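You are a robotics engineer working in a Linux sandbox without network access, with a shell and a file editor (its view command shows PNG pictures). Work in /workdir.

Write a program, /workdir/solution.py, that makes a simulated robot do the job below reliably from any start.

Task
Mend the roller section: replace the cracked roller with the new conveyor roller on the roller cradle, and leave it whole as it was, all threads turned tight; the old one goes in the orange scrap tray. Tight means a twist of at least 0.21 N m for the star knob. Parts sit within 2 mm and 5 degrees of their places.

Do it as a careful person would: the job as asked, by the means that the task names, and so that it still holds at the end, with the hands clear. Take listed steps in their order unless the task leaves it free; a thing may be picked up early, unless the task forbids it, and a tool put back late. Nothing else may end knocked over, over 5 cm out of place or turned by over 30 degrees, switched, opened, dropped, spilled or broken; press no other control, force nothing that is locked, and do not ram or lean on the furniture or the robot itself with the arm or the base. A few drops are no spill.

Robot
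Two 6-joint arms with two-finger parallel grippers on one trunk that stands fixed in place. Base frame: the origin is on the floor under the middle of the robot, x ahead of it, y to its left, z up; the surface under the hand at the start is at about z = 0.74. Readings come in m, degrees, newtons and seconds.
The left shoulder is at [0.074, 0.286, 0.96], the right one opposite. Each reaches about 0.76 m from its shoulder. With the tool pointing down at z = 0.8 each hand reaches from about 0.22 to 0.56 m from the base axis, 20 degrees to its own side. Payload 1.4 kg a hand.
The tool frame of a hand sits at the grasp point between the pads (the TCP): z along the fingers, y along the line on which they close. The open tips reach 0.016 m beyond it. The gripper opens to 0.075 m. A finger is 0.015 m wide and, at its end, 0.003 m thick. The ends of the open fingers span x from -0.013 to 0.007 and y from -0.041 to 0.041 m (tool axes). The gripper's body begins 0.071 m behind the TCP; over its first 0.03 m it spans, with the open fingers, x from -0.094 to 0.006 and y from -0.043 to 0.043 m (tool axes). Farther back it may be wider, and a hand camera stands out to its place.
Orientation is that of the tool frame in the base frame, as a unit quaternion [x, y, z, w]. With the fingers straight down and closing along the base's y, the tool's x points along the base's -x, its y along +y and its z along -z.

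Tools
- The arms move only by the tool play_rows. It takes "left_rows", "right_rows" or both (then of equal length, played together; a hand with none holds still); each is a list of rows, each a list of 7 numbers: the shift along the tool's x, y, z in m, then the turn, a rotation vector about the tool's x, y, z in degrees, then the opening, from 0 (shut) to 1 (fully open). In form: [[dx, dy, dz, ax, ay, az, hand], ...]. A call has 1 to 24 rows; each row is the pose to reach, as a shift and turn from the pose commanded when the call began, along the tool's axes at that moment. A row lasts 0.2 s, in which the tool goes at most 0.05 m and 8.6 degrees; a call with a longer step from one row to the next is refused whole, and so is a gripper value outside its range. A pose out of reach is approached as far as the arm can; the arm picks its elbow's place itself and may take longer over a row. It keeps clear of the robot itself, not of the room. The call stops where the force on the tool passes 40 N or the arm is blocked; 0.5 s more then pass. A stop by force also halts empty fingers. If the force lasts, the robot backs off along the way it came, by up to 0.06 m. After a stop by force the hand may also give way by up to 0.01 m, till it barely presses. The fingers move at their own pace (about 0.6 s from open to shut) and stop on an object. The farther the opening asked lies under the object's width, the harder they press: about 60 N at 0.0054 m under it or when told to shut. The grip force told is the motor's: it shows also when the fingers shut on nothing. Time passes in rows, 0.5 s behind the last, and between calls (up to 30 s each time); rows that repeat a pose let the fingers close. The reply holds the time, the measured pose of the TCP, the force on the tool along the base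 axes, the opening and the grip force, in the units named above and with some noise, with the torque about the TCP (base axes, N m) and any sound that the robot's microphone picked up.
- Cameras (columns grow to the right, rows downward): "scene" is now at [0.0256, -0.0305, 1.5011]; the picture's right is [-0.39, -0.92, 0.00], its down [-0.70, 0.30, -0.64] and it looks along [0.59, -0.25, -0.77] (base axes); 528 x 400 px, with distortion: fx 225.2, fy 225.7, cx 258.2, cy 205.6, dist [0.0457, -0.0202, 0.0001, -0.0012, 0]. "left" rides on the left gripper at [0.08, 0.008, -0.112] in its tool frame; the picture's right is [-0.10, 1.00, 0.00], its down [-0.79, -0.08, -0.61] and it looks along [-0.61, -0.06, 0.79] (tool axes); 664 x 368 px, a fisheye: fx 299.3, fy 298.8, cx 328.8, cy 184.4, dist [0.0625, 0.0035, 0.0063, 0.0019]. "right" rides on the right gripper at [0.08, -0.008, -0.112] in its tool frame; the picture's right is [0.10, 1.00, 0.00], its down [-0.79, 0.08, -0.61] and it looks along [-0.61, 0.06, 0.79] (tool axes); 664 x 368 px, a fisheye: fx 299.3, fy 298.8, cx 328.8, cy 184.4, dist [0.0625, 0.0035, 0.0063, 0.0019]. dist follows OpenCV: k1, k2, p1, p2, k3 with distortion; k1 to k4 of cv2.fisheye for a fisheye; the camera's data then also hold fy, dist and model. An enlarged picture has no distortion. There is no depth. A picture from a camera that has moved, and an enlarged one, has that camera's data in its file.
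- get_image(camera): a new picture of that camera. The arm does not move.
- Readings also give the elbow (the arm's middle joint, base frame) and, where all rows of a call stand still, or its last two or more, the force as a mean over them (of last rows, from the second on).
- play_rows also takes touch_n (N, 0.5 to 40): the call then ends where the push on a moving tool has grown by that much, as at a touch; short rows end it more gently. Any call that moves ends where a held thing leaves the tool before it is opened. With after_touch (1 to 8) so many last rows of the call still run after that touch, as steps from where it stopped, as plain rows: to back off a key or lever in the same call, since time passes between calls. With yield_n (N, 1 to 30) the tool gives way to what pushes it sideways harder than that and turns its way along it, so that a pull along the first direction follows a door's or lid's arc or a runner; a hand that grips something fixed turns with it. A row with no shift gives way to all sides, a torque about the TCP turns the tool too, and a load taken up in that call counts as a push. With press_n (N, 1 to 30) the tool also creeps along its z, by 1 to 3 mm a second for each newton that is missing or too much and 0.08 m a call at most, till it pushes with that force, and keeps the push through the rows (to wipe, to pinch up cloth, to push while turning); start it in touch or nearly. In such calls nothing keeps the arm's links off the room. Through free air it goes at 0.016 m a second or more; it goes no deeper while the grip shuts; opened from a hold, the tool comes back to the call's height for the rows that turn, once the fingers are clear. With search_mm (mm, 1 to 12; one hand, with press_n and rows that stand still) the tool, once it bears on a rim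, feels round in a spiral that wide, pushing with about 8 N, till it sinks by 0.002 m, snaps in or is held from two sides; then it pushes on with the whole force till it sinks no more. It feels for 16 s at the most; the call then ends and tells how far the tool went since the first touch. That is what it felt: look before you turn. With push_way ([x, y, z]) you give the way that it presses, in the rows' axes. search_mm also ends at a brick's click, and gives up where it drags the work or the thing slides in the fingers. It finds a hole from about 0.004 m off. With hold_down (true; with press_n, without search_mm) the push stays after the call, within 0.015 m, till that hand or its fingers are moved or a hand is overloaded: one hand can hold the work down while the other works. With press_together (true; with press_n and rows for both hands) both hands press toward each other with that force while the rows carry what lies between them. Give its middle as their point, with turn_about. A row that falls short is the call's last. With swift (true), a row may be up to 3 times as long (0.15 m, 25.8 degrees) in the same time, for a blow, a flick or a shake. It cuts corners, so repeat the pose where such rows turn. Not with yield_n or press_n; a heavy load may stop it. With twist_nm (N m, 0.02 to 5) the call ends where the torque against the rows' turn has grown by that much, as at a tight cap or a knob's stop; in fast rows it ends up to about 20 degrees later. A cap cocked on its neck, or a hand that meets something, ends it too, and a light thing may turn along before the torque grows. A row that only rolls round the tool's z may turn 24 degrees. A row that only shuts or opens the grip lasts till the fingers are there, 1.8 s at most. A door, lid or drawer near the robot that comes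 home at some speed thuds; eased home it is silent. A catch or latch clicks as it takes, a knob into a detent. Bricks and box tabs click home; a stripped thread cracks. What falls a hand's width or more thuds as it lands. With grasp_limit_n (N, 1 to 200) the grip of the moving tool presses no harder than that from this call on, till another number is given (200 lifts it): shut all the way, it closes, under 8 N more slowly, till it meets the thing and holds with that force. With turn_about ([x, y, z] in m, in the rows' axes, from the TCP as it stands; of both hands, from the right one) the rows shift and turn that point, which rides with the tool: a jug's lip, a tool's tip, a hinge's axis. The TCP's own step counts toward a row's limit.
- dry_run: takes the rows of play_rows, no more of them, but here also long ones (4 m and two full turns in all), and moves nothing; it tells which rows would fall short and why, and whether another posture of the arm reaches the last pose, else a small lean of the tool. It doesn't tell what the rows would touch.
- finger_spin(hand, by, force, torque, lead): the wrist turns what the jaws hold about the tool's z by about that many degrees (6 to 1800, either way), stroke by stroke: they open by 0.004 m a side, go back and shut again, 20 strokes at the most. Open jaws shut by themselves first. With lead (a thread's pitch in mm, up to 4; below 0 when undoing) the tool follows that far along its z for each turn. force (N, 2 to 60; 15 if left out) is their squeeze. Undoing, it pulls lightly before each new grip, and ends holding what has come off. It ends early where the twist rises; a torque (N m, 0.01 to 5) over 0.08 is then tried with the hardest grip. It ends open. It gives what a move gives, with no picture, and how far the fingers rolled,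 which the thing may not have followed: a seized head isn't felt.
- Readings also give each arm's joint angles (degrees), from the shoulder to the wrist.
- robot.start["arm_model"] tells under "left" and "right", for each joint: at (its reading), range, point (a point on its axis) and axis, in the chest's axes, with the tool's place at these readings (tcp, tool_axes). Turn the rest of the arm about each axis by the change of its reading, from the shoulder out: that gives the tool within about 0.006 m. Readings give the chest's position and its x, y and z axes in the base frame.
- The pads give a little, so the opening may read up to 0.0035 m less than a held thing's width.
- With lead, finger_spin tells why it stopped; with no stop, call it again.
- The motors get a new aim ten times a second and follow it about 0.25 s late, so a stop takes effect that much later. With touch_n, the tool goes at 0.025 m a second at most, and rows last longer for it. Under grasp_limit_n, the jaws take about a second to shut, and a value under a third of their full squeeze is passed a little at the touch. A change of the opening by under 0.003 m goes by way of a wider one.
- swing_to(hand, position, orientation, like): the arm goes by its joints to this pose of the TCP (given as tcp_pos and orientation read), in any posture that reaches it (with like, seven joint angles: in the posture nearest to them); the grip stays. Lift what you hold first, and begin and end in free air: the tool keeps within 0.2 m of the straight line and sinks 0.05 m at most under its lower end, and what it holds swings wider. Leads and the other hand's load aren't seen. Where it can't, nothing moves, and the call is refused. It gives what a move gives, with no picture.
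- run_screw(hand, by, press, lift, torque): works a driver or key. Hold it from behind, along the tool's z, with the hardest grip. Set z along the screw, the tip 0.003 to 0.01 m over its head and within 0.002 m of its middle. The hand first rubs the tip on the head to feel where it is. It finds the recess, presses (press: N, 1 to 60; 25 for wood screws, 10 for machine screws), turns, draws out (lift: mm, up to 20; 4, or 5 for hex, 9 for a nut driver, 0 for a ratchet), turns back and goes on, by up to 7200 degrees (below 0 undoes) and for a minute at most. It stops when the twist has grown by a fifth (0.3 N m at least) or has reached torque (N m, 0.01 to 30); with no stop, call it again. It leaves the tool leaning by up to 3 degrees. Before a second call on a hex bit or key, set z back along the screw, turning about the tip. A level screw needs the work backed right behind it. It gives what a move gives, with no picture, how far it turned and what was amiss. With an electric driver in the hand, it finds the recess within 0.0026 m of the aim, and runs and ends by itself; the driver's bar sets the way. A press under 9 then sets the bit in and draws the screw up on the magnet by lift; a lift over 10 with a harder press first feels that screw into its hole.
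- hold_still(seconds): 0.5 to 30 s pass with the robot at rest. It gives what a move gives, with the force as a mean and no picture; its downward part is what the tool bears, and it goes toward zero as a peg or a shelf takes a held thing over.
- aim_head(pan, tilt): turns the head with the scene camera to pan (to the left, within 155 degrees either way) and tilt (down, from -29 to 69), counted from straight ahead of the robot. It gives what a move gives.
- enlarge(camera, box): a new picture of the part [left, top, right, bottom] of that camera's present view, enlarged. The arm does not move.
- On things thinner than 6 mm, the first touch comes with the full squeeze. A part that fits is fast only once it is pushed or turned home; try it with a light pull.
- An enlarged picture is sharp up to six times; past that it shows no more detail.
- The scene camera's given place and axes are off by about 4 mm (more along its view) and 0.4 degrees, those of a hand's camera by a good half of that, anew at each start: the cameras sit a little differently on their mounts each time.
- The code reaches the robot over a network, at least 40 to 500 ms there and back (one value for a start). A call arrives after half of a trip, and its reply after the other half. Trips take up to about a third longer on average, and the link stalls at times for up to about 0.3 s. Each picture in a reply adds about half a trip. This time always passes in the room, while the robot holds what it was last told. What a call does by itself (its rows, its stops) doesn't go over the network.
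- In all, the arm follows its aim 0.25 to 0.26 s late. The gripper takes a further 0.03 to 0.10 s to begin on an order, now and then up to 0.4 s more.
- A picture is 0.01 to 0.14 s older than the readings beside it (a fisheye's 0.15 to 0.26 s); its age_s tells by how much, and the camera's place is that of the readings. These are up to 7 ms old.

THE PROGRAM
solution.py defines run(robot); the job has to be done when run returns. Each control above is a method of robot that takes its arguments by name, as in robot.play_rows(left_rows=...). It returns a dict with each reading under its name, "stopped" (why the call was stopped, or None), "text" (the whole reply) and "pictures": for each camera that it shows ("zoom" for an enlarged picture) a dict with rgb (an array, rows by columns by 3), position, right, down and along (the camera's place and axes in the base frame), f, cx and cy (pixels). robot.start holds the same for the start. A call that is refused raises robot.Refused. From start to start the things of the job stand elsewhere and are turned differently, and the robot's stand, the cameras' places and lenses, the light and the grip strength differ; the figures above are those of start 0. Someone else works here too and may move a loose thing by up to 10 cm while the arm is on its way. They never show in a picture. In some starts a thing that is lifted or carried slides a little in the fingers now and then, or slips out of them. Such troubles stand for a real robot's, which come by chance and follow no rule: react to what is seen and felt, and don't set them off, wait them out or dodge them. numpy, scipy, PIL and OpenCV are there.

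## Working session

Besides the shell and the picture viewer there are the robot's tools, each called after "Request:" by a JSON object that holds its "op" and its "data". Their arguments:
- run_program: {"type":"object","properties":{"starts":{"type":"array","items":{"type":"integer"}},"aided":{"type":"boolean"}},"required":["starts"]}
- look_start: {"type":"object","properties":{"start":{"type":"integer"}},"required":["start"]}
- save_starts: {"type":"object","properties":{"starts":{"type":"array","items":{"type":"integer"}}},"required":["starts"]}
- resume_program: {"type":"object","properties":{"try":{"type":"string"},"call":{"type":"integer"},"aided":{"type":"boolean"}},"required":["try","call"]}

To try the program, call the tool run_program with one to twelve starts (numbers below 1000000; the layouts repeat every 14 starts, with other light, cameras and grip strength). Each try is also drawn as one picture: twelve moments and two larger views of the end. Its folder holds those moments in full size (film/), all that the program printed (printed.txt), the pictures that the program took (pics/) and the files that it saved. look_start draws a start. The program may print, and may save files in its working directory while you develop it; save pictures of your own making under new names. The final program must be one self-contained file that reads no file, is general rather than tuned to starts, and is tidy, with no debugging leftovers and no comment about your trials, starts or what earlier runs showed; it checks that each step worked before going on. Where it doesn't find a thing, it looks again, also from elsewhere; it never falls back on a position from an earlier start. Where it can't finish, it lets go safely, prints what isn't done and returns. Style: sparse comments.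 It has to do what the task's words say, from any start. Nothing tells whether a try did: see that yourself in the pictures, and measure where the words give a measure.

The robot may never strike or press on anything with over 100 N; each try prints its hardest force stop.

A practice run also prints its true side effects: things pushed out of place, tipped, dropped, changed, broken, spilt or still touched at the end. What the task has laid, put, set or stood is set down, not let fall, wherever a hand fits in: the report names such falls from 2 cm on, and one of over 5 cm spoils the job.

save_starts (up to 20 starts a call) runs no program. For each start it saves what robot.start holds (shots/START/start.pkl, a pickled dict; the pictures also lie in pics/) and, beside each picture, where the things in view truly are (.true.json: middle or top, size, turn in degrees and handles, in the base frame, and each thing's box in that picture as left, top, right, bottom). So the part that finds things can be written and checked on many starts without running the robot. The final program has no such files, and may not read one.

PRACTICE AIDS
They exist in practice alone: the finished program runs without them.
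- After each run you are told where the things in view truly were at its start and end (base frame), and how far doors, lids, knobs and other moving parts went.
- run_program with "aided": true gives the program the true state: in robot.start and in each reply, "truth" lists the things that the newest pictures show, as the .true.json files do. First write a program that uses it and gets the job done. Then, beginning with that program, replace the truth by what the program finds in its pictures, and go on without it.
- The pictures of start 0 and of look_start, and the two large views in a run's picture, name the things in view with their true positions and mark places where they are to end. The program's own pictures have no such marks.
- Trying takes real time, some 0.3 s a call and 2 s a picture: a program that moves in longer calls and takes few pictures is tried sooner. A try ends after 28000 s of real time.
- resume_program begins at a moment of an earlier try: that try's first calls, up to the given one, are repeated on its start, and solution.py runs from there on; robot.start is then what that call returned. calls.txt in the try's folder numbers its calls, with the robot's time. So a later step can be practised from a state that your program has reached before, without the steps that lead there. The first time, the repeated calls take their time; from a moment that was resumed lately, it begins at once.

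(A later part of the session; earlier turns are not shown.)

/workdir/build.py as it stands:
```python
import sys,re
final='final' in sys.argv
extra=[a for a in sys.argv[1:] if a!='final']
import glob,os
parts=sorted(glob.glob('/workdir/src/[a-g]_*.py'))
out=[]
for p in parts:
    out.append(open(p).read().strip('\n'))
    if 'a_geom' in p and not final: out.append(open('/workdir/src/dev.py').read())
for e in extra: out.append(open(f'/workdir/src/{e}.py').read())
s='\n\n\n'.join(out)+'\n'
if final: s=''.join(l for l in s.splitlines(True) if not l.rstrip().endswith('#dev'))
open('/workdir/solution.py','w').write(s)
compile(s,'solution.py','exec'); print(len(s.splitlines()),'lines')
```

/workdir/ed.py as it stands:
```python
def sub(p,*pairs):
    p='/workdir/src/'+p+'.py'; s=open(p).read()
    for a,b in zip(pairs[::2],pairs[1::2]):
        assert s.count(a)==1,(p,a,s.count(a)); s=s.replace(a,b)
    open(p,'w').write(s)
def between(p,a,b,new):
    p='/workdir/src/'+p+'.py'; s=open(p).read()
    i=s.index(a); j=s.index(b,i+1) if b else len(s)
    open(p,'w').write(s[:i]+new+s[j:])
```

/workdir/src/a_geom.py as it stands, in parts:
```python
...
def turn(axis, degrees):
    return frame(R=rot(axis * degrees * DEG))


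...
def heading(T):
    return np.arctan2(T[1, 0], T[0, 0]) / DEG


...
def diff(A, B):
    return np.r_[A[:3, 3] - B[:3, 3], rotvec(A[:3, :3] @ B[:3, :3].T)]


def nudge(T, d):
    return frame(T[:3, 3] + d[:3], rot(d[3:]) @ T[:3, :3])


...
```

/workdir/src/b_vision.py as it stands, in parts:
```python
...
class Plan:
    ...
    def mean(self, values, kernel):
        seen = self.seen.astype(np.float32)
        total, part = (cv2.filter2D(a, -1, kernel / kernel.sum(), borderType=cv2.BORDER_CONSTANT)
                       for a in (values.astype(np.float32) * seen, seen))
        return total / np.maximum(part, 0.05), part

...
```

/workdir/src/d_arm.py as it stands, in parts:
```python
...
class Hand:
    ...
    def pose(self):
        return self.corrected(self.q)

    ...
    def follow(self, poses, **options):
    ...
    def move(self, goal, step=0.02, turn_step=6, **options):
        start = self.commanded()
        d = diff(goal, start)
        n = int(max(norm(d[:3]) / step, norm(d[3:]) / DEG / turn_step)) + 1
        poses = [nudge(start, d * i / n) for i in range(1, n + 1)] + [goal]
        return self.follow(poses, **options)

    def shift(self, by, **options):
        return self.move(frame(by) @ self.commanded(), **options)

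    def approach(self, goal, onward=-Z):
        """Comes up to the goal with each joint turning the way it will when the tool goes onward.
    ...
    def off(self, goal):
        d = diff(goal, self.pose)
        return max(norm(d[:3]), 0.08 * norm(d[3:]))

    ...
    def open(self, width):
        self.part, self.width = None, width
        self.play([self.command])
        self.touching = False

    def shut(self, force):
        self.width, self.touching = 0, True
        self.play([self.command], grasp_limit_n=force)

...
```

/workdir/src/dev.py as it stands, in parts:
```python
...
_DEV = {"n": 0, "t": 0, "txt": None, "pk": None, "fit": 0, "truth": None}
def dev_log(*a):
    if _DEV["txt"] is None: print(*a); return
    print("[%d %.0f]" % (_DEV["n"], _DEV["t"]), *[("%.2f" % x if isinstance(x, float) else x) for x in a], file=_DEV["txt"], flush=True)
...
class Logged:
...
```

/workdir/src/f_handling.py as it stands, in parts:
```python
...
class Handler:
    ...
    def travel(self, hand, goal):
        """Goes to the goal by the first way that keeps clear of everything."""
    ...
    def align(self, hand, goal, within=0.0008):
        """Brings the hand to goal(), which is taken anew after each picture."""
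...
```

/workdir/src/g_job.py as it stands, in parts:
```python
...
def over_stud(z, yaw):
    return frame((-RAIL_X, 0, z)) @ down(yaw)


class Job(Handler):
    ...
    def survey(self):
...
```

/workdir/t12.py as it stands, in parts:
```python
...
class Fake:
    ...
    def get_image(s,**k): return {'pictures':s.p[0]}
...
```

```bash
cd /workdir && for s in 1 0; do grep APP runs/016_start$s/log.txt | cut -d']' -f2- ; grep TW runs/016_start$s/log.txt | sed 's/.*TW //' | tr '\n' '|'; echo; grep -iE "crack|sound|heard" runs/016_start$s/log.txt | tail -n 3| cut -c1-250; done
```

```text
 APP [ 0.7 -0.9  0.4  0.3 -0.2  0.1]
 APP [0.8 1.1 1.4 0.1 0.1 0.1]
 APP [-0.2 -0.2 -0.9 -0.1 -0.1 -0.3]
 APP down [ 0.7 -0.1  1.7 -0.2 -0.2 -0.2]
 APP down [ 0.1 -0.7 -0.3 -0.2 -0.2 -0.0]
 APP [ 1.1 -1.2  0.9  0.2  0.0  0.1]
 APP [-1.1 -0.4  0.0  0.0  0.2 -0.2]
 APP [ 0.9  0.7  0.6  0.3 -0.3  0.3]
 APP down [-0.5  0.3 -0.5 -0.5 -0.1 -0.0]
 APP down [ 0.4  0.9  1.9 -0.5 -0.3  0.1]
 APP [ 0.5 -0.3  0.7 -0.1  0.1 -0.1]
 APP [-0.4 -0.8  0.3 -0.2 -0.2  0.1]
 APP [ 0.4 -0.4 -1.8  0.2  0.2  0.1]
 APP down [ 0.2  0.5  1.6 -0.2 -0.1 -0.3]
 APP down [ 0.0  0.9  3.0 -0.2 -0.1 -0.2]
0 0.0 0.00 [-90.0]|2 0.8 -0.10 |4 2.9 -0.04 |6 5.1 -0.04 [-85.0]|8 7.0 0.01 |10 9.1 -0.05 |12 11.2 -0.05 [-79.0]|14 12.9 -0.03 |16 15.4 -0.03 |18 17.2 -0.06 [-73.0]|20 19.2 -0.03 |22 20.9 -0.02 |24 23.1 -0.01 [-67.0]|26 25.4 -0.05 |28 27.1 -0.05 |30 29.0 -0.05 [-61.0]|28 28.3 0.03 |26 26.3 0.01 |24 24.3 0.03 [-66.0]|22 22.6 0.08 |20 20.6 0.05 |18 18.3 -0.01 [-72.0]|16 16.4 -0.01 |14 14.3 0.04 |12 12.6 0.06 [-77.0]|10 10.4 0.04 |8 8.4 0.08 |6 6.5 0.02 [-83.0]|4 4.5 0.07 |2 2.7 0.04 |0 0.8 0.04 [-89.0]|-2 -0.9 0.09 |-4 -2.8 0.10 |-6 -4.8 0.10 [-95.0]|-8 -6.6 0.12 |-10 -8.3 0.13 |-12 -10.5 0.16 [-100.0]|-14 -12.1 0.15 |-16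 -14.0 0.19 |-18 -16.0 0.23 [-106.0]|-20 -17.6 0.22 |-22 -19.7 0.26 |-24 -21.1 0.39 [-110.0]|-26 -23.0 0.33 |-28 -25.0 0.33 |-30 -26.6 0.36 [-116.0]|-32 -28.5 0.32 |-34 -30.4 0.38 |-36 -32.3 0.47 [-121.0]|-38 -34.1 0.45 |-40 -35.7 0.46 |-42 -38.1 0.41 [-124.0]|-44 -40.3 0.37 |-46 -42.6 0.41 |-48 -45.9 0.22 [-124.0]|-50 -47.3 0.30 |-52 -48.6 0.40 |-54 -50.1 0.47 [-125.0]|-56 -51.8 0.53 |-58 -53.9 0.57 |
 APP [ 0.7  0.4  2.1  0.4 -0.2  0.2]
 APP [ 0.3 -1.4 -0.9 -0.2  0.3  0.2]
 APP [ 0.1  0.7  1.6  0.1 -0.5 -0.3]
 APP down [-0.9  0.3 -0.7 -0.2  0.3 -0.1]
 APP down [ 0.0  0.8  0.1 -0.2  0.2  0.0]
 APP [0.3 0.7 0.4 0.1 0.0 0.2]
 APP [ 0.3 -0.2 -0.0 -0.1 -0.2 -0.2]
 APP [-0.4 -0.1  0.6  0.3 -0.1  0.1]
 APP down [ 0.3 -0.1 -0.7 -0.4  0.1  0.1]
 APP down [-0.4 -0.2 -1.0 -0.4  0.1  0.2]
 APP [ 0.2 -1.3  0.4 -0.2 -0.1  0.2]
 APP [ 0.9 -0.1  0.0 -0.0 -0.2 -0.3]
 APP [-0.4  0.5  0.2  0.2  0.2  0.2]
 APP down [-0.1  0.1  0.3 -0.2  0.3 -0.1]
 APP down [-0.4  0.4  0.6 -0.2  0.2 -0.1]
0 -0.0 0.00 [-90.0]|2 1.2 -0.07 |4 3.5 -0.01 |6 5.4 -0.07 [-85.0]|8 7.6 -0.03 |10 9.5 -0.01 |12 11.5 -0.06 [-79.0]|14 13.6 -0.04 |16 15.5 -0.04 |18 17.6 -0.05 [-72.0]|20 19.8 -0.08 |22 21.7 -0.02 |24 23.5 -0.01 [-67.0]|26 25.5 -0.04 |28 27.5 0.01 |30 29.7 -0.02 [-61.0]|28 28.6 0.01 |26 27.3 0.05 |24 25.1 0.02 [-65.0]|22 22.9 0.03 |20 21.1 0.03 |18 19.0 0.01 [-71.0]|16 17.0 0.05 |14 14.9 0.04 |12 12.9 0.07 [-77.0]|10 11.1 0.03 |8 9.1 0.03 |6 7.0 0.04 [-83.0]|4 5.1 0.07 |2 3.4 0.07 |0 1.3 0.02 [-89.0]|-2 -0.5 0.09 |-4 -2.5 0.09 |-6 -4.4 0.08 [-94.0]|-8 -6.3 0.10 |-10 -8.3 0.14 |-12 -10.1 0.23 [-100.0]|-14 -11.7 0.16 |-16 -13.6 0.20 |-18 -15.2 0.20 [-105.0]|-20 -17.2 0.28 |-22 -19.3 0.27 |-24 -21.0 0.24 [-110.0]|-26 -23.0 0.25 |-28 -24.6 0.34 |-30 -26.8 0.39 [-116.0]|-32 -29.0 0.30 |-34 -30.7 0.29 |-36 -33.2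 0.24 [-122.0]|-38 -34.9 0.25 |-40 -36.9 0.26 |-42 -38.7 0.29 [-127.0]|-44 -41.0 0.32 |-46 -42.1 0.36 |-48 -44.3 0.36 [-133.0]|-50 -46.6 0.33 |-52 -48.5 0.37 |-54 -50.6 0.31 [-139.0]|-56 -52.3 0.35 |-58 -54.1 0.42 |
```

```bash
cd /workdir && python3 - <<'EOF'
from ed import *
between('d_arm','    def approach(self','    def off(self','''    def settle(self, goal, within=0.001):
        """Works off the lag of the joints by the readings; only in free air."""
        for _ in range(3):
            if self.off(goal) < within:
                return
            self.command = nudge(self.command, 0.3 * diff(self.read, self.command))
            self.move(goal)

''')
EOF
cat > src/x5.py <<'EOF'
def run(robot):
    robot = Logged(robot); J = Job(robot); J.survey(); h = J.right
    h.width=.046; J.travel(h, over_stud(.07, 90)); J.align(h, lambda: over_stud(.06,90)); h.move(over_stud(.039,90),.005); h.settle(over_stud(.039,90))
    h.shut(60)
    def truth():
        robot.get_image(camera="right"); return [k["yaw"] for k in _DEV["truth"] if k["name"]=="star knob" and k["centre"][0]<.5]
    def step(a,t=False):
        h.follow([over_stud(.039,a)]*2); lag=heading(h.pose@turn(Y,180))-a
        dev_log("TW", "%.1f"%lag, "%.2f"%h.moment[2], *(truth() if t else ())); return lag
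    a=90; m=[]
    try:
        while a>30:
            a-=3; step(a); m.append(h.moment[2])
            if np.mean(m[-3:])>.3: break
        h.open(.046); dev_log("TW released", *truth()); a+=3; h.move(over_stud(.039,a)); h.shut(60); dev_log("TW regrip", *truth())
        for i in range(8): a+=1; step(a,i%2)
        dev_log("TW again")
        for i in range(26): a-=5; step(a,i%3==0)
        h.open(.046); dev_log("TW released", *truth()); a+=3; h.move(over_stud(.039,a)); h.shut(60)
        for i in range(8): a+=1; step(a,i%2)
        h.open(.046); h.shift(Z*.04)
    except Trouble as e: print(e)
EOF
python3 build.py x5
```

```text
1402 lines
```

Request:
{"op": "run_program", "data": {"starts": [0,2,7], "aided": true}}

```text
start 0: the program ran to its end; ended at 148 s after 125 calls; force stops 0; side effects: none; picture: runs/017_start0/film.png
truly, at the start (base frame, m): conveyor roller middle [0.515, -0.073, 0.785], turned -90.0 degrees; conveyor roller middle [0.515, -0.124, 0.785], turned -90.0 degrees; conveyor roller middle [0.515, -0.175, 0.785], turned -90.0 degrees; conveyor roller middle [0.3, -0.313, 0.753], turned 175.0 degrees; conveyor roller middle [0.515, -0.276, 0.785], turned -90.0 degrees; conveyor roller middle [0.515, -0.327, 0.785], turned -90.0 degrees; guide rail middle [0.455, -0.2, 0.8], turned -90.0 degrees; guide rail middle [0.575, -0.2, 0.8], turned -90.0 degrees; star knob middle [0.455, -0.2, 0.82], turned -90.0 degrees; star knob middle [0.575, -0.2, 0.82], turned -90.0 degrees; cracked roller middle [0.515, -0.225, 0.785], turned -90.0 degrees; orange scrap tray top [0.515, 0.11, 0.744], turned -90.0 degrees; bearing box middle [0.24, -0.04, 0.757], turned -95.0 degrees; photo eye box middle [0.28, -0.46, 0.755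], turned -98.0 degrees; scrap tray middle [0.515, 0.11, 0.757], turned -90.0 degrees; roller cradle middle [0.515, -0.5, 0.749], turned -90.0 degrees
truly, at the end (base frame, m): conveyor roller middle [0.515, -0.073, 0.785], turned -90.0 degrees; conveyor roller middle [0.515, -0.124, 0.785], turned -90.0 degrees; conveyor roller middle [0.515, -0.175, 0.785], turned -90.0 degrees; conveyor roller middle [0.3, -0.313, 0.753], turned 175.0 degrees; conveyor roller middle [0.515, -0.276, 0.785], turned -90.0 degrees; conveyor roller middle [0.515, -0.327, 0.785], turned -90.0 degrees; guide rail middle [0.455, -0.2, 0.8], turned -90.0 degrees; guide rail middle [0.575, -0.2, 0.8], turned -90.0 degrees; star knob middle [0.455, -0.2, 0.82], turned 164.0 degrees; star knob middle [0.575, -0.2, 0.82], turned -90.0 degrees; cracked roller middle [0.515, -0.225, 0.785], turned -90.0 degrees; orange scrap tray top [0.515, 0.11, 0.744], turned -90.0 degrees; bearing box middle [0.24, -0.04, 0.757], turned -95.0 degrees; roller cradle middle [0.515, -0.5, 0.749], turned -90.0 degrees; photo eye box middle [0.28, -0.46, 0.755], turned -98.0 degrees; scrap tray middle [0.515, 0.11, 0.757], turned -90.0 degrees

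start 2: the program ran to its end; ended at 151 s after 109 calls; force stops 0; side effects: none; picture: runs/017_start2/film.png
truly, at the start (base frame, m): conveyor roller middle [0.515, 0.027, 0.785], turned -90.0 degrees; conveyor roller middle [0.515, -0.024, 0.785], turned -90.0 degrees; conveyor roller middle [0.515, -0.075, 0.785], turned -90.0 degrees; conveyor roller middle [0.382, -0.305, 0.752], turned 167.0 degrees; conveyor roller middle [0.515, -0.176, 0.785], turned -90.0 degrees; conveyor roller middle [0.515, -0.227, 0.785], turned -90.0 degrees; guide rail middle [0.455, -0.1, 0.8], turned -90.0 degrees; guide rail middle [0.575, -0.1, 0.8], turned -90.0 degrees; star knob middle [0.455, -0.1, 0.82], turned -90.0 degrees; star knob middle [0.575, -0.1, 0.82], turned -90.0 degrees; cracked roller middle [0.515, -0.125, 0.785], turned -90.0 degrees; orange scrap tray top [0.515, 0.21, 0.744], turned -90.0 degrees; bearing box middle [0.24, 0.06, 0.757], turned -95.0 degrees; photo eye box middle [0.28, -0.36, 0.755], turned -98.0 degrees; scrap tray middle [0.515, 0.21, 0.757], turned -90.0 degrees; roller cradle middle [0.515, -0.4, 0.749], turned -90.0 degrees
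truly, at the end (base frame, m): conveyor roller middle [0.515, 0.027, 0.785], turned -90.0 degrees; conveyor roller middle [0.515, -0.024, 0.785], turned -90.0 degrees; conveyor roller middle [0.515, -0.075, 0.785], turned -90.0 degrees; conveyor roller middle [0.382, -0.305, 0.752], turned 167.0 degrees; conveyor roller middle [0.515, -0.176, 0.785], turned -90.0 degrees; conveyor roller middle [0.515, -0.227, 0.785], turned -90.0 degrees; guide rail middle [0.455, -0.1, 0.8], turned -90.0 degrees; guide rail middle [0.575, -0.1, 0.8], turned -90.0 degrees; star knob middle [0.455, -0.1, 0.82], turned -138.0 degrees; star knob middle [0.575, -0.1, 0.82], turned -90.0 degrees; cracked roller middle [0.515, -0.125, 0.785], turned -90.0 degrees; orange scrap tray top [0.515, 0.21, 0.744], turned -90.0 degrees; bearing box middle [0.24, 0.06, 0.757], turned -95.0 degrees; roller cradle middle [0.515, -0.4, 0.749], turned -90.0 degrees; photo eye box middle [0.28, -0.36, 0.755], turned -98.0 degrees; scrap tray middle [0.515, 0.21, 0.757], turned -90.0 degrees

start 7: the program ran to its end; ended at 133 s after 108 calls; force stops 0; side effects: none; picture: runs/017_start7/film.png
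truly, at the start (base frame, m): conveyor roller middle [0.515, 0.027, 0.785], turned -90.0 degrees; conveyor roller middle [0.515, -0.024, 0.785], turned -90.0 degrees; conveyor roller middle [0.515, -0.075, 0.785], turned -90.0 degrees; conveyor roller middle [0.671, -0.376, 0.752], turned 66.0 degrees; conveyor roller middle [0.515, -0.176, 0.785], turned -90.0 degrees; conveyor roller middle [0.515, -0.227, 0.785], turned -90.0 degrees; guide rail middle [0.455, -0.1, 0.8], turned -90.0 degrees; guide rail middle [0.575, -0.1, 0.8], turned -90.0 degrees; star knob middle [0.455, -0.1, 0.82], turned -90.0 degrees; star knob middle [0.575, -0.1, 0.82], turned -90.0 degrees; cracked roller middle [0.515, -0.125, 0.785], turned -90.0 degrees; orange scrap tray top [0.515, 0.21, 0.744], turned -90.0 degrees; bearing box middle [0.24, 0.06, 0.757], turned -95.0 degrees; photo eye box middle [0.28, -0.36, 0.755], turned -98.0 degrees; scrap tray middle [0.515, 0.21, 0.757], turned -90.0 degrees; roller cradle middle [0.515, -0.4, 0.749], turned -90.0 degrees
truly, at the end (base frame, m): conveyor roller middle [0.515, 0.027, 0.785], turned -90.0 degrees; conveyor roller middle [0.515, -0.024, 0.785], turned -90.0 degrees; conveyor roller middle [0.515, -0.075, 0.785], turned -90.0 degrees; conveyor roller middle [0.671, -0.376, 0.752], turned 66.0 degrees; conveyor roller middle [0.515, -0.176, 0.785], turned -90.0 degrees; conveyor roller middle [0.515, -0.227, 0.785], turned -90.0 degrees; guide rail middle [0.455, -0.1, 0.8], turned -90.0 degrees; guide rail middle [0.575, -0.1, 0.8], turned -90.0 degrees; star knob middle [0.455, -0.1, 0.82], turned -158.0 degrees; star knob middle [0.575, -0.1, 0.82], turned -90.0 degrees; cracked roller middle [0.515, -0.125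, 0.785], turned -90.0 degrees; orange scrap tray top [0.515, 0.21, 0.744], turned -90.0 degrees; bearing box middle [0.24, 0.06, 0.757], turned -95.0 degrees; leaflet middle [0.752, -0.081, 0.873], turned -79.0 degrees; roller cradle middle [0.515, -0.4, 0.749], turned -90.0 degrees; photo eye box middle [0.28, -0.36, 0.755], turned -98.0 degrees
```

```bash
cd /workdir && for s in 0 2 7; do grep TW runs/017_start$s/log.txt | sed 's/.*TW //' | tr '\n' '|'; echo; grep -iE "crack|sound|heard" runs/017_start$s/log.txt | tail -n 3| cut -c1-250; grep -E " r \[" runs/017_start$s/log.txt | tail -n 14 | head -2 | cut -c1-150; done
```

```text
0.5 0.06|0.5 0.06|1.2 0.07|1.4 0.10|1.6 0.13|1.9 0.20|2.0 0.23|2.2 0.27|3.3 0.39|3.4 0.46|released -116.00|regrip -116.00|-0.9 -0.10|-1.6 -0.12 -116.00|-2.2 -0.30|-2.5 -0.24 -115.00|-2.4 -0.23|-2.8 -0.29 -113.00|-2.6 -0.22|-2.9 -0.25 -111.00|again|1.5 0.13 -112.00|2.8 0.34|3.7 0.46|4.0 0.47 -123.00|4.9 0.61|4.6 0.46|3.8 0.42 -137.00|3.7 0.43|4.3 0.46|4.0 0.42 -149.00|3.2 0.37|3.5 0.43|4.6 0.59 -154.00|5.0 0.62|6.9 0.98|6.0 0.71 -165.00|5.3 0.72|5.3 0.77|6.2 0.92 -179.00|6.4 0.78|6.9 0.85|7.3 0.90 167.00|7.9 1.05|7.0 0.95|4.7 0.63 163.00|4.2 0.49|released 163.00|-1.0 -0.12|-2.0 -0.25 163.00|-2.7 -0.36|-3.5 -0.53 163.00|-4.0 -0.62|-4.6 -0.59 163.00|-5.3 -0.60|-5.6 -0.74 164.00|
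[107 131] r [-65.1   5.6  36.6] y-54.8 p-0.4 r-0.5 lag [-5.0  5.7 -2.7 -0.1  0.6  4.2] F [-0.7  0.0  1.1] Mz 0.49 w 30.6/61  
[108 132] r [-62.8   1.8  36.3] y-58.5 p-0.6 r-0.7 lag [-2.7  1.8 -2.9  0.1  0.8  0.6] F [1.4 0.2 0.3] Mz -0.03 w 45.4/0  
1.0 0.01|1.4 0.05|1.6 0.10|2.0 0.16|2.2 0.25|2.7 0.17|2.9 0.23|2.8 0.25|3.1 0.34|3.3 0.35|released -116.00|regrip -116.00|-0.6 -0.12|-1.3 -0.16 -115.00|-2.2 -0.15|-2.4 -0.25 -114.00|-2.7 -0.28|-2.5 -0.29 -113.00|-2.2 -0.24|-2.2 -0.21 -110.00|again|2.2 0.19 -111.00|3.1 0.28|3.8 0.41|4.0 0.36 -121.00|7.0 0.94|11.0 1.58|15.2 2.24 -122.00|19.4 2.81|17.6 2.64|5.0 0.54 -124.00|3.3 0.38|2.7 0.29|3.6 0.39 -125.00|4.7 0.50|5.2 0.63|5.9 0.69 -133.00|5.2 0.63|4.5 0.53|4.4 0.46 -134.00|3.4 0.39|4.3 0.45|5.2 0.74 -135.00|6.0 0.70|5.6 0.71|6.3 0.72 -140.00|4.8 0.54|released -141.00|-0.7 -0.03|-1.6 -0.19 -141.00|-2.3 -0.28|-2.9 -0.41 -140.00|-3.2 -0.49|-3.6 -0.42 -139.00|-3.6 -0.66|-4.2 -0.58 -138.00|
[91 130] r [-67.9  11.1  37.3] y-54.2 p-1.1 r0.1 lag [-7.5 11.1 -1.5  1.2  0.7  4.7] F [ 0.7  2.6 -1.2] Mz 0.54 w 30.5/50  
[92 131] r [-62.8   3.5  36.9] y-58.1 p-0.5 r-0.1 lag [-2.7  3.5 -2.0  0.4  0.4  0.9] F [-0.5 -0.6 -0.1] Mz 0.02 w 46.4/0  
1.5 0.04|1.4 0.07|1.3 0.17|1.9 0.15|2.2 0.12|2.3 0.20|2.8 0.23|2.9 0.32|3.2 0.35|3.6 0.38|released -116.00|regrip -116.00|-0.8 -0.07|-1.6 -0.19 -116.00|-2.0 -0.28|-2.5 -0.24 -115.00|-2.4 -0.26|-2.6 -0.28 -113.00|-2.4 -0.24|-2.7 -0.25 -111.00|again|1.8 0.19 -112.00|3.1 0.32|3.7 0.43|3.8 0.40 -124.00|7.0 1.09|11.0 1.64|15.3 2.30 -125.00|19.4 2.88|5.9 0.61|4.1 0.44 -140.00|4.4 0.49|4.5 0.51|5.1 0.62 -152.00|5.8 0.65|6.4 0.86|6.6 0.79 -159.00|4.6 0.61|4.0 0.47|3.3 0.36 -158.00|4.7 0.60|6.0 0.96|6.6 0.78 -159.00|6.4 0.79|5.0 0.55|3.7 0.33 -159.00|4.6 0.46|released -159.00|-0.6 -0.06|-1.2 -0.15 -159.00|-2.1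 -0.18|-2.6 -0.32 -159.00|-3.2 -0.46|-3.2 -0.47 -159.00|-3.8 -0.57|-4.1 -0.51 -158.00|
[90 116] r [-70.2  12.8  37.6] y-54.4 p-2.2 r-0.1 lag [-10.2  13.2  -1.6   1.8   1.2   4.7] F [-0.7  3.4 -1.6] Mz 0.46 w 29.5/55  
[91 117] r [-65.5   4.2  37.4] y-58.0 p-1.7 r-0.6 lag [-5.5  4.3 -1.7  1.2  1.3  1.0] F [0.5 1.3 0.6] Mz 0.06 w 45.5/0  
```

```bash
cd /workdir; ls; ls src runs; wc -l src/*; cat build.py
```

```text
K.npy
build.py
ed.py
fits.pkl
kin.py
last.sh
lg.sh
mont.py
pics
res1.pkl
runs
shots
show.py
solution.py
src
start0
t1.py
t10.py
t11.py
t12.py
t13.py
t2.py
t3.py
t4.py
t5.py
t6.py
t7.py
t8.py
t9.py
tools.py
truth.py
v0.py
vis.py
runs:
002_start1
003_start1
005_start1
006_start1
007_start1
008_start1
009_start1
010_start1
011_start1
012_start1
013_start0
013_start10
013_start12
013_start13
013_start2
013_start3
013_start4
013_start5
013_start6
013_start7
013_start8
013_start9
014_start0
014_start1
014_start13
014_start5
015_start0
015_start1
015_start5
016_start0
016_start1
017_start0
017_start2
017_start7

src:
a_geom.py
arm0.py
b_vision.py
c_parts.py
d_arm.py
dev.py
e_bench.py
f_handling.py
g_job.py
x0.py
x1.py
x2.py
x3.py
x4.py
x5.py
   97 src/a_geom.py
  129 src/arm0.py
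  249 src/b_vision.py
  112 src/c_parts.py
  270 src/d_arm.py
   38 src/dev.py
  156 src/e_bench.py
  217 src/f_handling.py
  229 src/g_job.py
   23 src/x0.py
   15 src/x1.py
   56 src/x2.py
   24 src/x3.py
   35 src/x4.py
   22 src/x5.py
 1672 total
import sys,re
final='final' in sys.argv
extra=[a for a in sys.argv[1:] if a!='final']
import glob,os
parts=sorted(glob.glob('/workdir/src/[a-g]_*.py'))
out=[]
for p in parts:
    out.append(open(p).read().strip('\n'))
    if 'a_geom' in p and not final: out.append(open('/workdir/src/dev.py').read())
for e in extra: out.append(open(f'/workdir/src/{e}.py').read())
s='\n\n\n'.join(out)+'\n'
if final: s=''.join(l for l in s.splitlines(True) if not l.rstrip().endswith('#dev'))
open('/workdir/solution.py','w').write(s)
compile(s,'solution.py','exec'); print(len(s.splitlines()),'lines')
```

```bash
cd /workdir; cat src/a_geom.py src/b_vision.py src/c_parts.py
```

```text
"""Replace the cracked roller of the roller section.

The near star knob and guide rail come off, the cracked roller is tilted out from under
the far rail, the new one goes in the same way, and rail and knob go back on.

All places are given in the section's frame: origin in the middle, level with the top of
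its walls, x across and away from the robot, y along it. The arms' readings are corrected
by matching edge models of the parts to the hand cameras' pictures.
"""
import cv2
import numpy as np
from scipy.spatial.transform import Rotation

inv, norm = np.linalg.inv, np.linalg.norm
X, Y, Z = np.eye(3)
DEG = np.pi / 180

BENCH_HEIGHT = 0.74
TABLE = -0.05
RAIL_X = 0.06
RAIL_HALF = np.array([0.15, 0.009, 0.01])
PIN_Y = 0.1016
SLOTS = (np.arange(6) - 2.5) * 0.0508
AXLE_Z = -0.0055
ROLLER_R = 0.0125
KNOB_Z = 0.03
OPEN = 0.075
PITCH = 25
HOVER = 0.05
ROBOT_PLATE = ((0, 0, 0.7), (0.18, 0.45, 0.19))
CLOSE_UP = [182, 68, 482, 368]


class Trouble(Exception):
    """A step did not work."""


class Lost(Trouble):
    def __init__(self, part, how="slipped out of the fingers"):
        super().__init__(f"the {part.name} {how}")
        part.lost = True


# Geometry

def rot(v):
    return Rotation.from_rotvec(v).as_matrix()


def rotvec(R):
    return Rotation.from_matrix(R).as_rotvec()


def frame(p=(0, 0, 0), R=np.eye(3)):
    T = np.eye(4)
    T[:3, :3], T[:3, 3] = R, p
    return T


def turn(axis, degrees):
    return frame(R=rot(axis * degrees * DEG))


def lying(x, y, z, yaw):
    return frame((x, y, z)) @ turn(Z, yaw)


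def heading(T):
    return np.arctan2(T[1, 0], T[0, 0]) / DEG


def apply(T, points):
    return np.asarray(points) @ T[:3, :3].T + T[:3, 3]


def unit(v):
    return v / (norm(v, axis=-1, keepdims=True) + 1e-15)


def diff(A, B):
    return np.r_[A[:3, 3] - B[:3, 3], rotvec(A[:3, :3] @ B[:3, :3].T)]


def nudge(T, d):
    return frame(T[:3, 3] + d[:3], rot(d[3:]) @ T[:3, :3])


def corners(middle, half, n=2):
    grid = np.stack(np.meshgrid(*[np.linspace(-1, 1, n)] * 3), -1).reshape(-1, 3)
    return np.asarray(middle) + grid * half


def down(yaw=0, tilt=0, roll=0):
    """Fingers down; tilt leans them along the heading, roll about it."""
    return turn(Z, yaw) @ turn(X, roll) @ turn(Y, 180 - tilt)


# Pictures

class View:
    def __init__(self, picture):
        self.focal = np.array([picture["f"], picture.get("fy", picture["f"])])
        self.centre = np.array([picture["cx"], picture["cy"]])
        self.lens, self.dist = picture.get("model"), picture.get("dist")
        self.number = picture.get("number")  #dev
        axes = np.array([picture["right"], picture["down"], picture["along"]]).T
        self.given = self.pose = frame(picture["position"], rot(rotvec(axes)))
        image = cv2.GaussianBlur(picture["rgb"].astype(np.float32), (0, 0), 0.7)
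        logs = np.log(image[::4, ::4].reshape(-1, 3) + 4)
        self.image = image / np.exp(np.median(logs - logs.mean(1, keepdims=True), 0))
        self.mask = np.ones(image.shape[:2], np.uint8)

    def pixels(self, points):
        """Picture places of points in the camera's frame."""
        k = self.dist
        if self.lens == "fisheye":
            r = norm(points[..., :2], axis=-1) + 1e-12
            a = np.arctan2(r, points[..., 2])
            u = points[..., :2] * (a * np.polyval([*k[3::-1], 1], a * a) / r)[..., None]
        else:
            u = points[..., :2] / np.maximum(points[..., 2:], 1e-3)
            if self.lens:
                x, y = u[..., 0], u[..., 1]
                r2 = np.minimum(x * x + y * y, 3)
                g = np.polyval([k[4], k[1], k[0], 1], r2)
                u = np.stack([x * g + 2 * k[2] * x * y + k[3] * (r2 + 2 * x * x),
                              y * g + 2 * k[3] * x * y + k[2] * (r2 + 2 * y * y)], -1)
        return np.clip(u * self.focal + self.centre, -5000, 5000)

    def project(self, points):
        return self.pixels(apply(inv(self.pose), points))

    def sample(self, u):
        u = u.astype(np.float32)
        return cv2.remap(self.image, u[..., 0], u[..., 1], cv2.INTER_LINEAR,
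                         borderMode=cv2.BORDER_REPLICATE)

    def sees(self, u):
        ok = ((u > 3) & (u < np.array(self.mask.shape[::-1]) - 4)).all(-1)
        i = np.rint(u[ok]).astype(int)
        ok[ok] = self.mask[i[:, 1], i[:, 0]] > 0
        return ok

    def hide(self, points, margin=3):
        hull = cv2.convexHull(np.rint(self.project(points)).astype(np.int32))
        cv2.fillConvexPoly(self.mask, hull, 0)
        cv2.polylines(self.mask, [hull], True, 0, 2 * margin)

    def without(self, *solids):
        other = object.__new__(View)
        other.__dict__ = dict(self.__dict__, mask=self.mask.copy())
        for points in solids:
            other.hide(points)
        return other


# Edge models: rows of point, direction, outward side, and the colour that falls off outward

BRIGHT = np.ones(3) / 3
DARK = -BRIGHT
BLUE = np.array([-1.3, -0.5, 1.6])
TAN = np.array([1.0, 0.6, -1.5])
ORANGE = np.array([0.8, -0.2, -0.6])


def edges(points, along, outward, colour):
    return np.hstack([np.broadcast_to(a, points.shape) for a in (points, along, outward, colour)])


def line(a, b, outward, colour, gap=0.004):
    a, b = np.asarray(a, float), np.asarray(b, float)
    n = int(np.ceil(norm(b - a) / gap))
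    return edges(a + np.outer((np.arange(n) + 0.5) / n, b - a), unit(b - a), outward, colour)


def circle(n):
    a = np.arange(n) * 2 * np.pi / n
    return np.c_[np.cos(a), np.sin(a), 0 * a]


def hole(middle, radius):
    ring = circle(12)
    return edges(middle + radius * ring, np.cross(Z, ring), ring, DARK)


def outline(points, eye, colour, gap=0.004):
    """The silhouette of a convex solid."""
    middle = points.mean(0)
    rays = unit(points - eye)
    ahead = unit(rays.mean(0))
    side = unit(np.cross(ahead, np.eye(3)[abs(ahead).argmin()]))
    flat = rays @ np.c_[side, np.cross(ahead, side)] / np.maximum(rays @ ahead, 0.02)[:, None]
    a = points[cv2.convexHull(1e3 * flat.astype(np.float32), returnPoints=False)[:, 0]]
    span = np.roll(a, -1, 0) - a
    outward = unit(np.cross(span, a - eye))
    outward *= np.sign(((a - middle) * outward).sum(1))[:, None]
    counts = np.ceil(norm(span, axis=1) / gap).astype(int)
    i = np.repeat(np.arange(len(a)), counts)
    part = np.concatenate([(np.arange(n) + 0.5) / n for n in counts])
    return edges(a[i] + span[i] * part[:, None], unit(span[i]), outward[i], colour)


def unhidden(model, eye, boxes):
    points = model[:, :3]
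    ray = np.where(abs(eye - points) < 1e-9, 1e-9, eye - points)
    seen = np.ones(len(points), bool)
    for middle, half in boxes:
        t = [(np.add(middle, s * np.asarray(half)) - points) / ray for s in (-1, 1)]
        enter, leave = np.minimum(*t).max(1), np.maximum(*t).min(1)
        seen &= (leave < np.maximum(enter, 0)) | (enter > 1)
    return model[seen]


def visible(view, M, model):
    """Points, picture places, picture normals and colours of a model at M in the camera."""
    rows = model(inv(M)[:3, 3])
    points = apply(M, rows[:, :3])
    u = view.pixels(points)
    along, outward = (view.pixels(points + 1e-4 * rows[:, i:i + 3] @ M[:3, :3].T) - u for i in (3, 6))
    normals = unit(along)[:, ::-1] * [-1, 1]
    normals *= np.where((normals * outward).sum(1) < 0, -1, 1)[:, None]
    ok = view.sees(u) & (points[:, 2] > 0.02)
    return points[ok], u[ok], normals[ok], rows[ok, 9:]


def nearest_edges(view, u, normals, colours, reach):
    t = np.arange(-reach - 1.5, reach + 1.6, 0.5)
    across = u[:, None] + normals[:, None] * t[:, None]
    along = (normals[:, ::-1] * [-1, 1])[:, None]
    profile = sum(view.sample(across + k * along) for k in (-1, 0, 1)) / 3
    level = (profile * colours[:, None]).sum(-1) / (profile.mean((1, 2)) + 25)[:, None]
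    fall = level[:, :-2] - level[:, 2:]
    mid, t = fall[:, 1:-1], t[2:-2]
    merit = np.minimum(mid, 0.15) * np.exp(-0.5 * (t / reach) ** 2) + 1e-3 * mid
    merit *= (mid >= fall[:, :-2]) & (mid > fall[:, 2:])
    best = merit.argmax(1)
    a, b, c = (fall[np.arange(len(u)), best + k] for k in range(3))
    weight = np.clip((b - 0.015) / 0.05, 0, 1) * (merit.max(1) > 0)
    return (t[best] + 0.25 * (a - c) / np.minimum(a - 2 * b + c, -1e-6)) * (weight > 0), weight


class Match:
    """Fits models, which share the pose M in the camera, to their views.

    spread is the prior covariance of a shift and turn along the model's own axes.
    """

    def __init__(self, pairs, M, spread, reach=8):
        prior, x = inv(spread), np.zeros(6)
        self.M, self.share, self.count = M, 0.0, 0
        for reach in np.geomspace(reach, 1.5, 7):
            found = [self.measure(view, model, reach) for view, model in pairs]
            J, gap, weight = (np.concatenate(a) for a in zip(*found))
            if len(gap) < 8:
                return
            step = np.zeros(6)
            for i in range(6):
                scale = max(0.5, 0.6 * reach * 0.7 ** i)
                w = weight / (1 + ((gap - J @ step) / scale) ** 2) ** 2
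                self.cov = inv(J.T @ (J * w[:, None]) + prior)
                step = self.cov @ (J.T @ (w * gap) - prior @ x)
            x = x + step
            self.M = M @ nudge(np.eye(4), x)
        good = (abs(gap - J @ step) < 0.8) & (weight > 0.3)
        self.share, self.count, self.change = good.mean(), good.sum(), x

    def measure(self, view, model, reach):
        points, u, normals, colours = visible(view, self.M, model)
        if not len(u):
            return np.zeros((0, 6)), np.zeros(0), np.zeros(0)
        shift = np.stack([((view.pixels(points + 1e-5 * axis) - u) * normals).sum(1) / 1e-5
                          for axis in self.M[:3, :3].T], 1)
        J = np.c_[shift, np.cross(apply(inv(self.M), points), shift)]
        return J, *nearest_edges(view, u, normals, colours, reach)


def spread(shift_mm, turn_deg):
    return np.diag(np.r_[np.ones(3) / 1000 * shift_mm, np.ones(3) * DEG * turn_deg] ** 2)


def best_shift(view, poses, model, span, step=3):
    """The pose, of those given, and the shift in the picture that suit the model best."""
    smooth = cv2.GaussianBlur(view.image, (0, 0), 0.7 * step)
    smooth = np.log(smooth + 25)
    slopes = [cv2.Sobel(smooth, -1, *d) / 8 for d in ((1, 0), (0, 1))]
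    steps = np.arange(-(span // step), span // step + 1) * step
    shifts = np.stack(np.meshgrid(steps, steps), -1).reshape(-1, 2)
    best = (-np.inf, poses[0], np.zeros(2))
    for M in poses:
        _, u, normals, colours = visible(view, M, model)
        if len(u) < 8:
            continue
        keep = slice(None, None, 1 + len(u) // 400)
        at = np.rint(u[keep, None] + shifts).astype(int).clip(0, np.array(view.mask.shape[::-1]) - 1)
        at = at[..., 1], at[..., 0]
        rise = sum((slope[at] * colours[keep, None]).sum(-1) * normals[keep, None, i]
                   for i, slope in enumerate(slopes))
        score = (np.tanh(-12 * step * rise) * view.mask[at]).mean(0)
        if score.max() > best[0]:
            best = (score.max(), M, shifts[score.argmax()])
    return best[1], best[2] / view.focal


class Plan:
    """A view redrawn from above for things at height z."""

    def __init__(self, view, z, low, high, cell):
        self.cell = cell
        x, y = np.meshgrid(np.arange(low[0], high[0], cell), np.arange(low[1], high[1], cell))
        self.points = np.stack([x, y, np.full_like(x, z)], -1)
        u = view.project(self.points)
        self.seen = view.sees(u)
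        logs = np.log(view.sample(u) + 4)
        self.logs = logs - (np.median(logs[self.seen], 0) if self.seen.any() else 0)
        self.light = self.logs.mean(-1)

    def mean(self, values, kernel):
        seen = self.seen.astype(np.float32)
        total, part = (cv2.filter2D(a, -1, kernel / kernel.sum(), borderType=cv2.BORDER_CONSTANT)
                       for a in (values.astype(np.float32) * seen, seen))
        return total / np.maximum(part, 0.05), part

    def axes(self, radius, yaw):
        n = int(radius / self.cell) + 1
        x, y = np.meshgrid(*[np.arange(-n, n + 1) * self.cell] * 2)
        c, s = np.cos(yaw * DEG), np.sin(yaw * DEG)
        return abs(c * x + s * y), abs(c * y - s * x)

    def bar(self, values, half, yaw, gap, rim=0.014):
        """How much a rectangle of that half size stands out from its surroundings."""
        a, b = self.axes(norm(half + gap + rim), yaw)
        inside, part = self.mean(values, 1.0 * ((a < half[0]) & (b < half[1])))
        outside = np.maximum(a - half[0], b - half[1])
        around = self.mean(values, 1.0 * ((outside > gap) & (outside < gap + rim)))[0]
        return (inside - around) * np.clip(part / 0.6, 0, 1) * (0.8 + 0.2 * part)

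    def peaks(self, score, yaws, count=3, apart=0.04):
        maps = np.array([score(yaw) for yaw in yaws])
        best, found = maps.max(0), []
        for _ in range(count):
            i = np.unravel_index(best.argmax(), best.shape)
            found.append((best[i], lying(*self.points[i], yaws[maps[:, i[0], i[1]].argmax()])))
            best[norm(self.points - self.points[i], axis=-1) < apart] = -1
        return found


# The parts; rollers and rails lie along their own x

ROLLER_BODY = np.vstack([circle(32)[:, [2, 0, 1]] * r + X * x * s
                         for x, r in ((0.048, ROLLER_R), (0.05, 0.0105)) for s in (-1, 1)])
FINGER = np.array([[6.6, 19.0, -40.4], [6.3, 7.43, -12.07], [6.0, 2.69, 16.13], [5.25, 0.1, 15.5],
                   [-4.97, 0.05, 15.38], [-18.0, 0.09, 1.05], [-51.1, 2.4, -35.2]]) / 1000
SECTION_BOXES = [((0, 0, -0.015), (0.07, 0.153, 0.035)), ((0, 0, -0.046), (0.092, 0.153, 0.004)),
                 ((RAIL_X, 0, 0.03), (0.016, 0.016, 0.01)), ((-RAIL_X, 0, 0.03), (0.016, 0.016, 0.01))]


def box_distance(points, boxes):
    return min((abs(points - middle) - half).max(1).min() for middle, half in boxes)


def roller_edges(colour):
    return lambda eye: outline(ROLLER_BODY, eye, colour, 0.003)


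def rail_edges(eye):
    holes = [hole([x, 0, 0.01], 0.0034) for x in (-PIN_Y, PIN_Y)]
    return np.vstack([outline(corners(0, RAIL_HALF), eye, BRIGHT), *holes])


def knob_edges(eye):
    ring = circle(60)
    rim = ring * (0.0147 + 0.0013 * np.cos(np.arange(60) * np.pi / 5))[:, None]
    along = unit(np.roll(rim, -1, 0) - np.roll(rim, 1, 0))
    outward = np.cross(along, Z)
    facing = ((eye - rim) * outward).sum(1) > 0
    rim = rim + np.outer(np.where(facing, -0.005, 0.0095), Z)
    steady = abs((unit(eye - rim) * outward).sum(1)) > 0.08
    return edges(rim, along, outward, DARK)[steady]


def tray_edges(eye):
    return outline(np.vstack([corners((0, 0, 0.0155), (0.085, 0.055, 0.002)),
                              corners((0, 0, -0.016), (0.082, 0.052, 0.0015))]), eye, ORANGE)


class Part:
    """A loose thing; gap is how far the fingertips stay above its underside."""

    def __init__(self, name, half, model, colour, gap=0.002):
        self.name, self.half, self.edges, self.colour = name, np.array(half), model, colour
        self.pose, self.lost, self.gap = None, False, gap
        self.width, self.long = 2 * half[1], half[0] > 1.2 * half[1]

    def solid(self, T, n=2):
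        return apply(T, corners(0, self.half, n))

    def distance(self, points):
        return box_distance(apply(inv(self.pose), points), [(0, self.half)])


def finger_edges(opening):
    rows = []
    for s in (-1, 1):
        points = FINGER * [1, s, 1] + Y * s * opening / 2
        for a, b, outward in zip(points, points[1:], (s * Y, s * Y, X + Z, -s * Y, -s * Y, -s * Y)):
            rows.append(line(a + 0.12 * (b - a), b - 0.12 * (b - a), outward, DARK, norm(b - a) / 10))
    return lambda eye: np.vstack(rows)


def gripper_solids(opening):
    """Points of the convex pieces of the gripper: fingertips, finger roots, body."""
    def piece(levels, s):
        return np.array([[x, s * (opening / 2 + y), z]
                         for z in np.linspace(*levels, 5)
                         for x in np.linspace(0.0065, 0.9 * z - 0.0195, 5)
                         for y in (0, np.interp(z, [-0.07, -0.012, 0.016], [0.033, 0.0075, 0.003]))])
    fingers = [piece(levels, s) for levels in ((0.016, -0.012), (-0.012, -0.07)) for s in (-1, 1)]
    return fingers + [corners((-0.04, 0, -0.086), (0.054, max(0.05, opening / 2 + 0.035), 0.016), 6)]


def hand_points(opening):
    wrist = corners((-0.044, 0, -0.17), (0.05, 0.05, 0.07), 4)
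    camera = corners((0.055, 0, -0.125), (0.045, 0.025, 0.025), 3)
    return np.vstack([*gripper_solids(opening), wrist, camera])


def slot_pose(index):
    return frame((0, SLOTS[index], AXLE_Z))


def rail_seat(side):
    return lying(side * RAIL_X, 0, RAIL_HALF[2], 90)


def section_edges(rollers, near_rail):
    """rollers: the colour of each roller that is in its place, by slot."""
    sides = (-1, 1) if near_rail else (1,)
    knobs = [((s * RAIL_X, 0, 0.032), (0.017, 0.017, 0.013)) for s in (-1, 1)]
    walls = [((s * RAIL_X, 0, -0.025), (0.009, 0.152, 0.0245)) for s in (-1, 1)]
    rails = [((s * RAIL_X, 0, 0.01), (0.009, 0.15, 0.0105)) for s in sides]
    bodies = [((0, y, AXLE_Z), (0.0505, 0.011, 0.012)) for y in SLOTS]
    if not near_rail:
        knobs[0] = ((-RAIL_X, 0, 0.016), (0.005, 0.005, 0.017))

    def placed(T, model, eye):
        rows = model(apply(inv(T), eye))
        return np.hstack([apply(T, rows[:, :3]), rows[:, 3:6] @ T[:3, :3].T,
                          rows[:, 6:9] @ T[:3, :3].T, rows[:, 9:]])

    def model(eye):
        rows = [unhidden(placed(rail_seat(s), rail_edges, eye), eye, knobs + bodies) for s in sides]
        rows += [unhidden(placed(slot_pose(i), roller_edges(colour), eye), eye,
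                          knobs + walls + rails + bodies[:i] + bodies[i + 1:])
                 for i, colour in rollers.items()]
        return np.vstack(rows)
    return model
```

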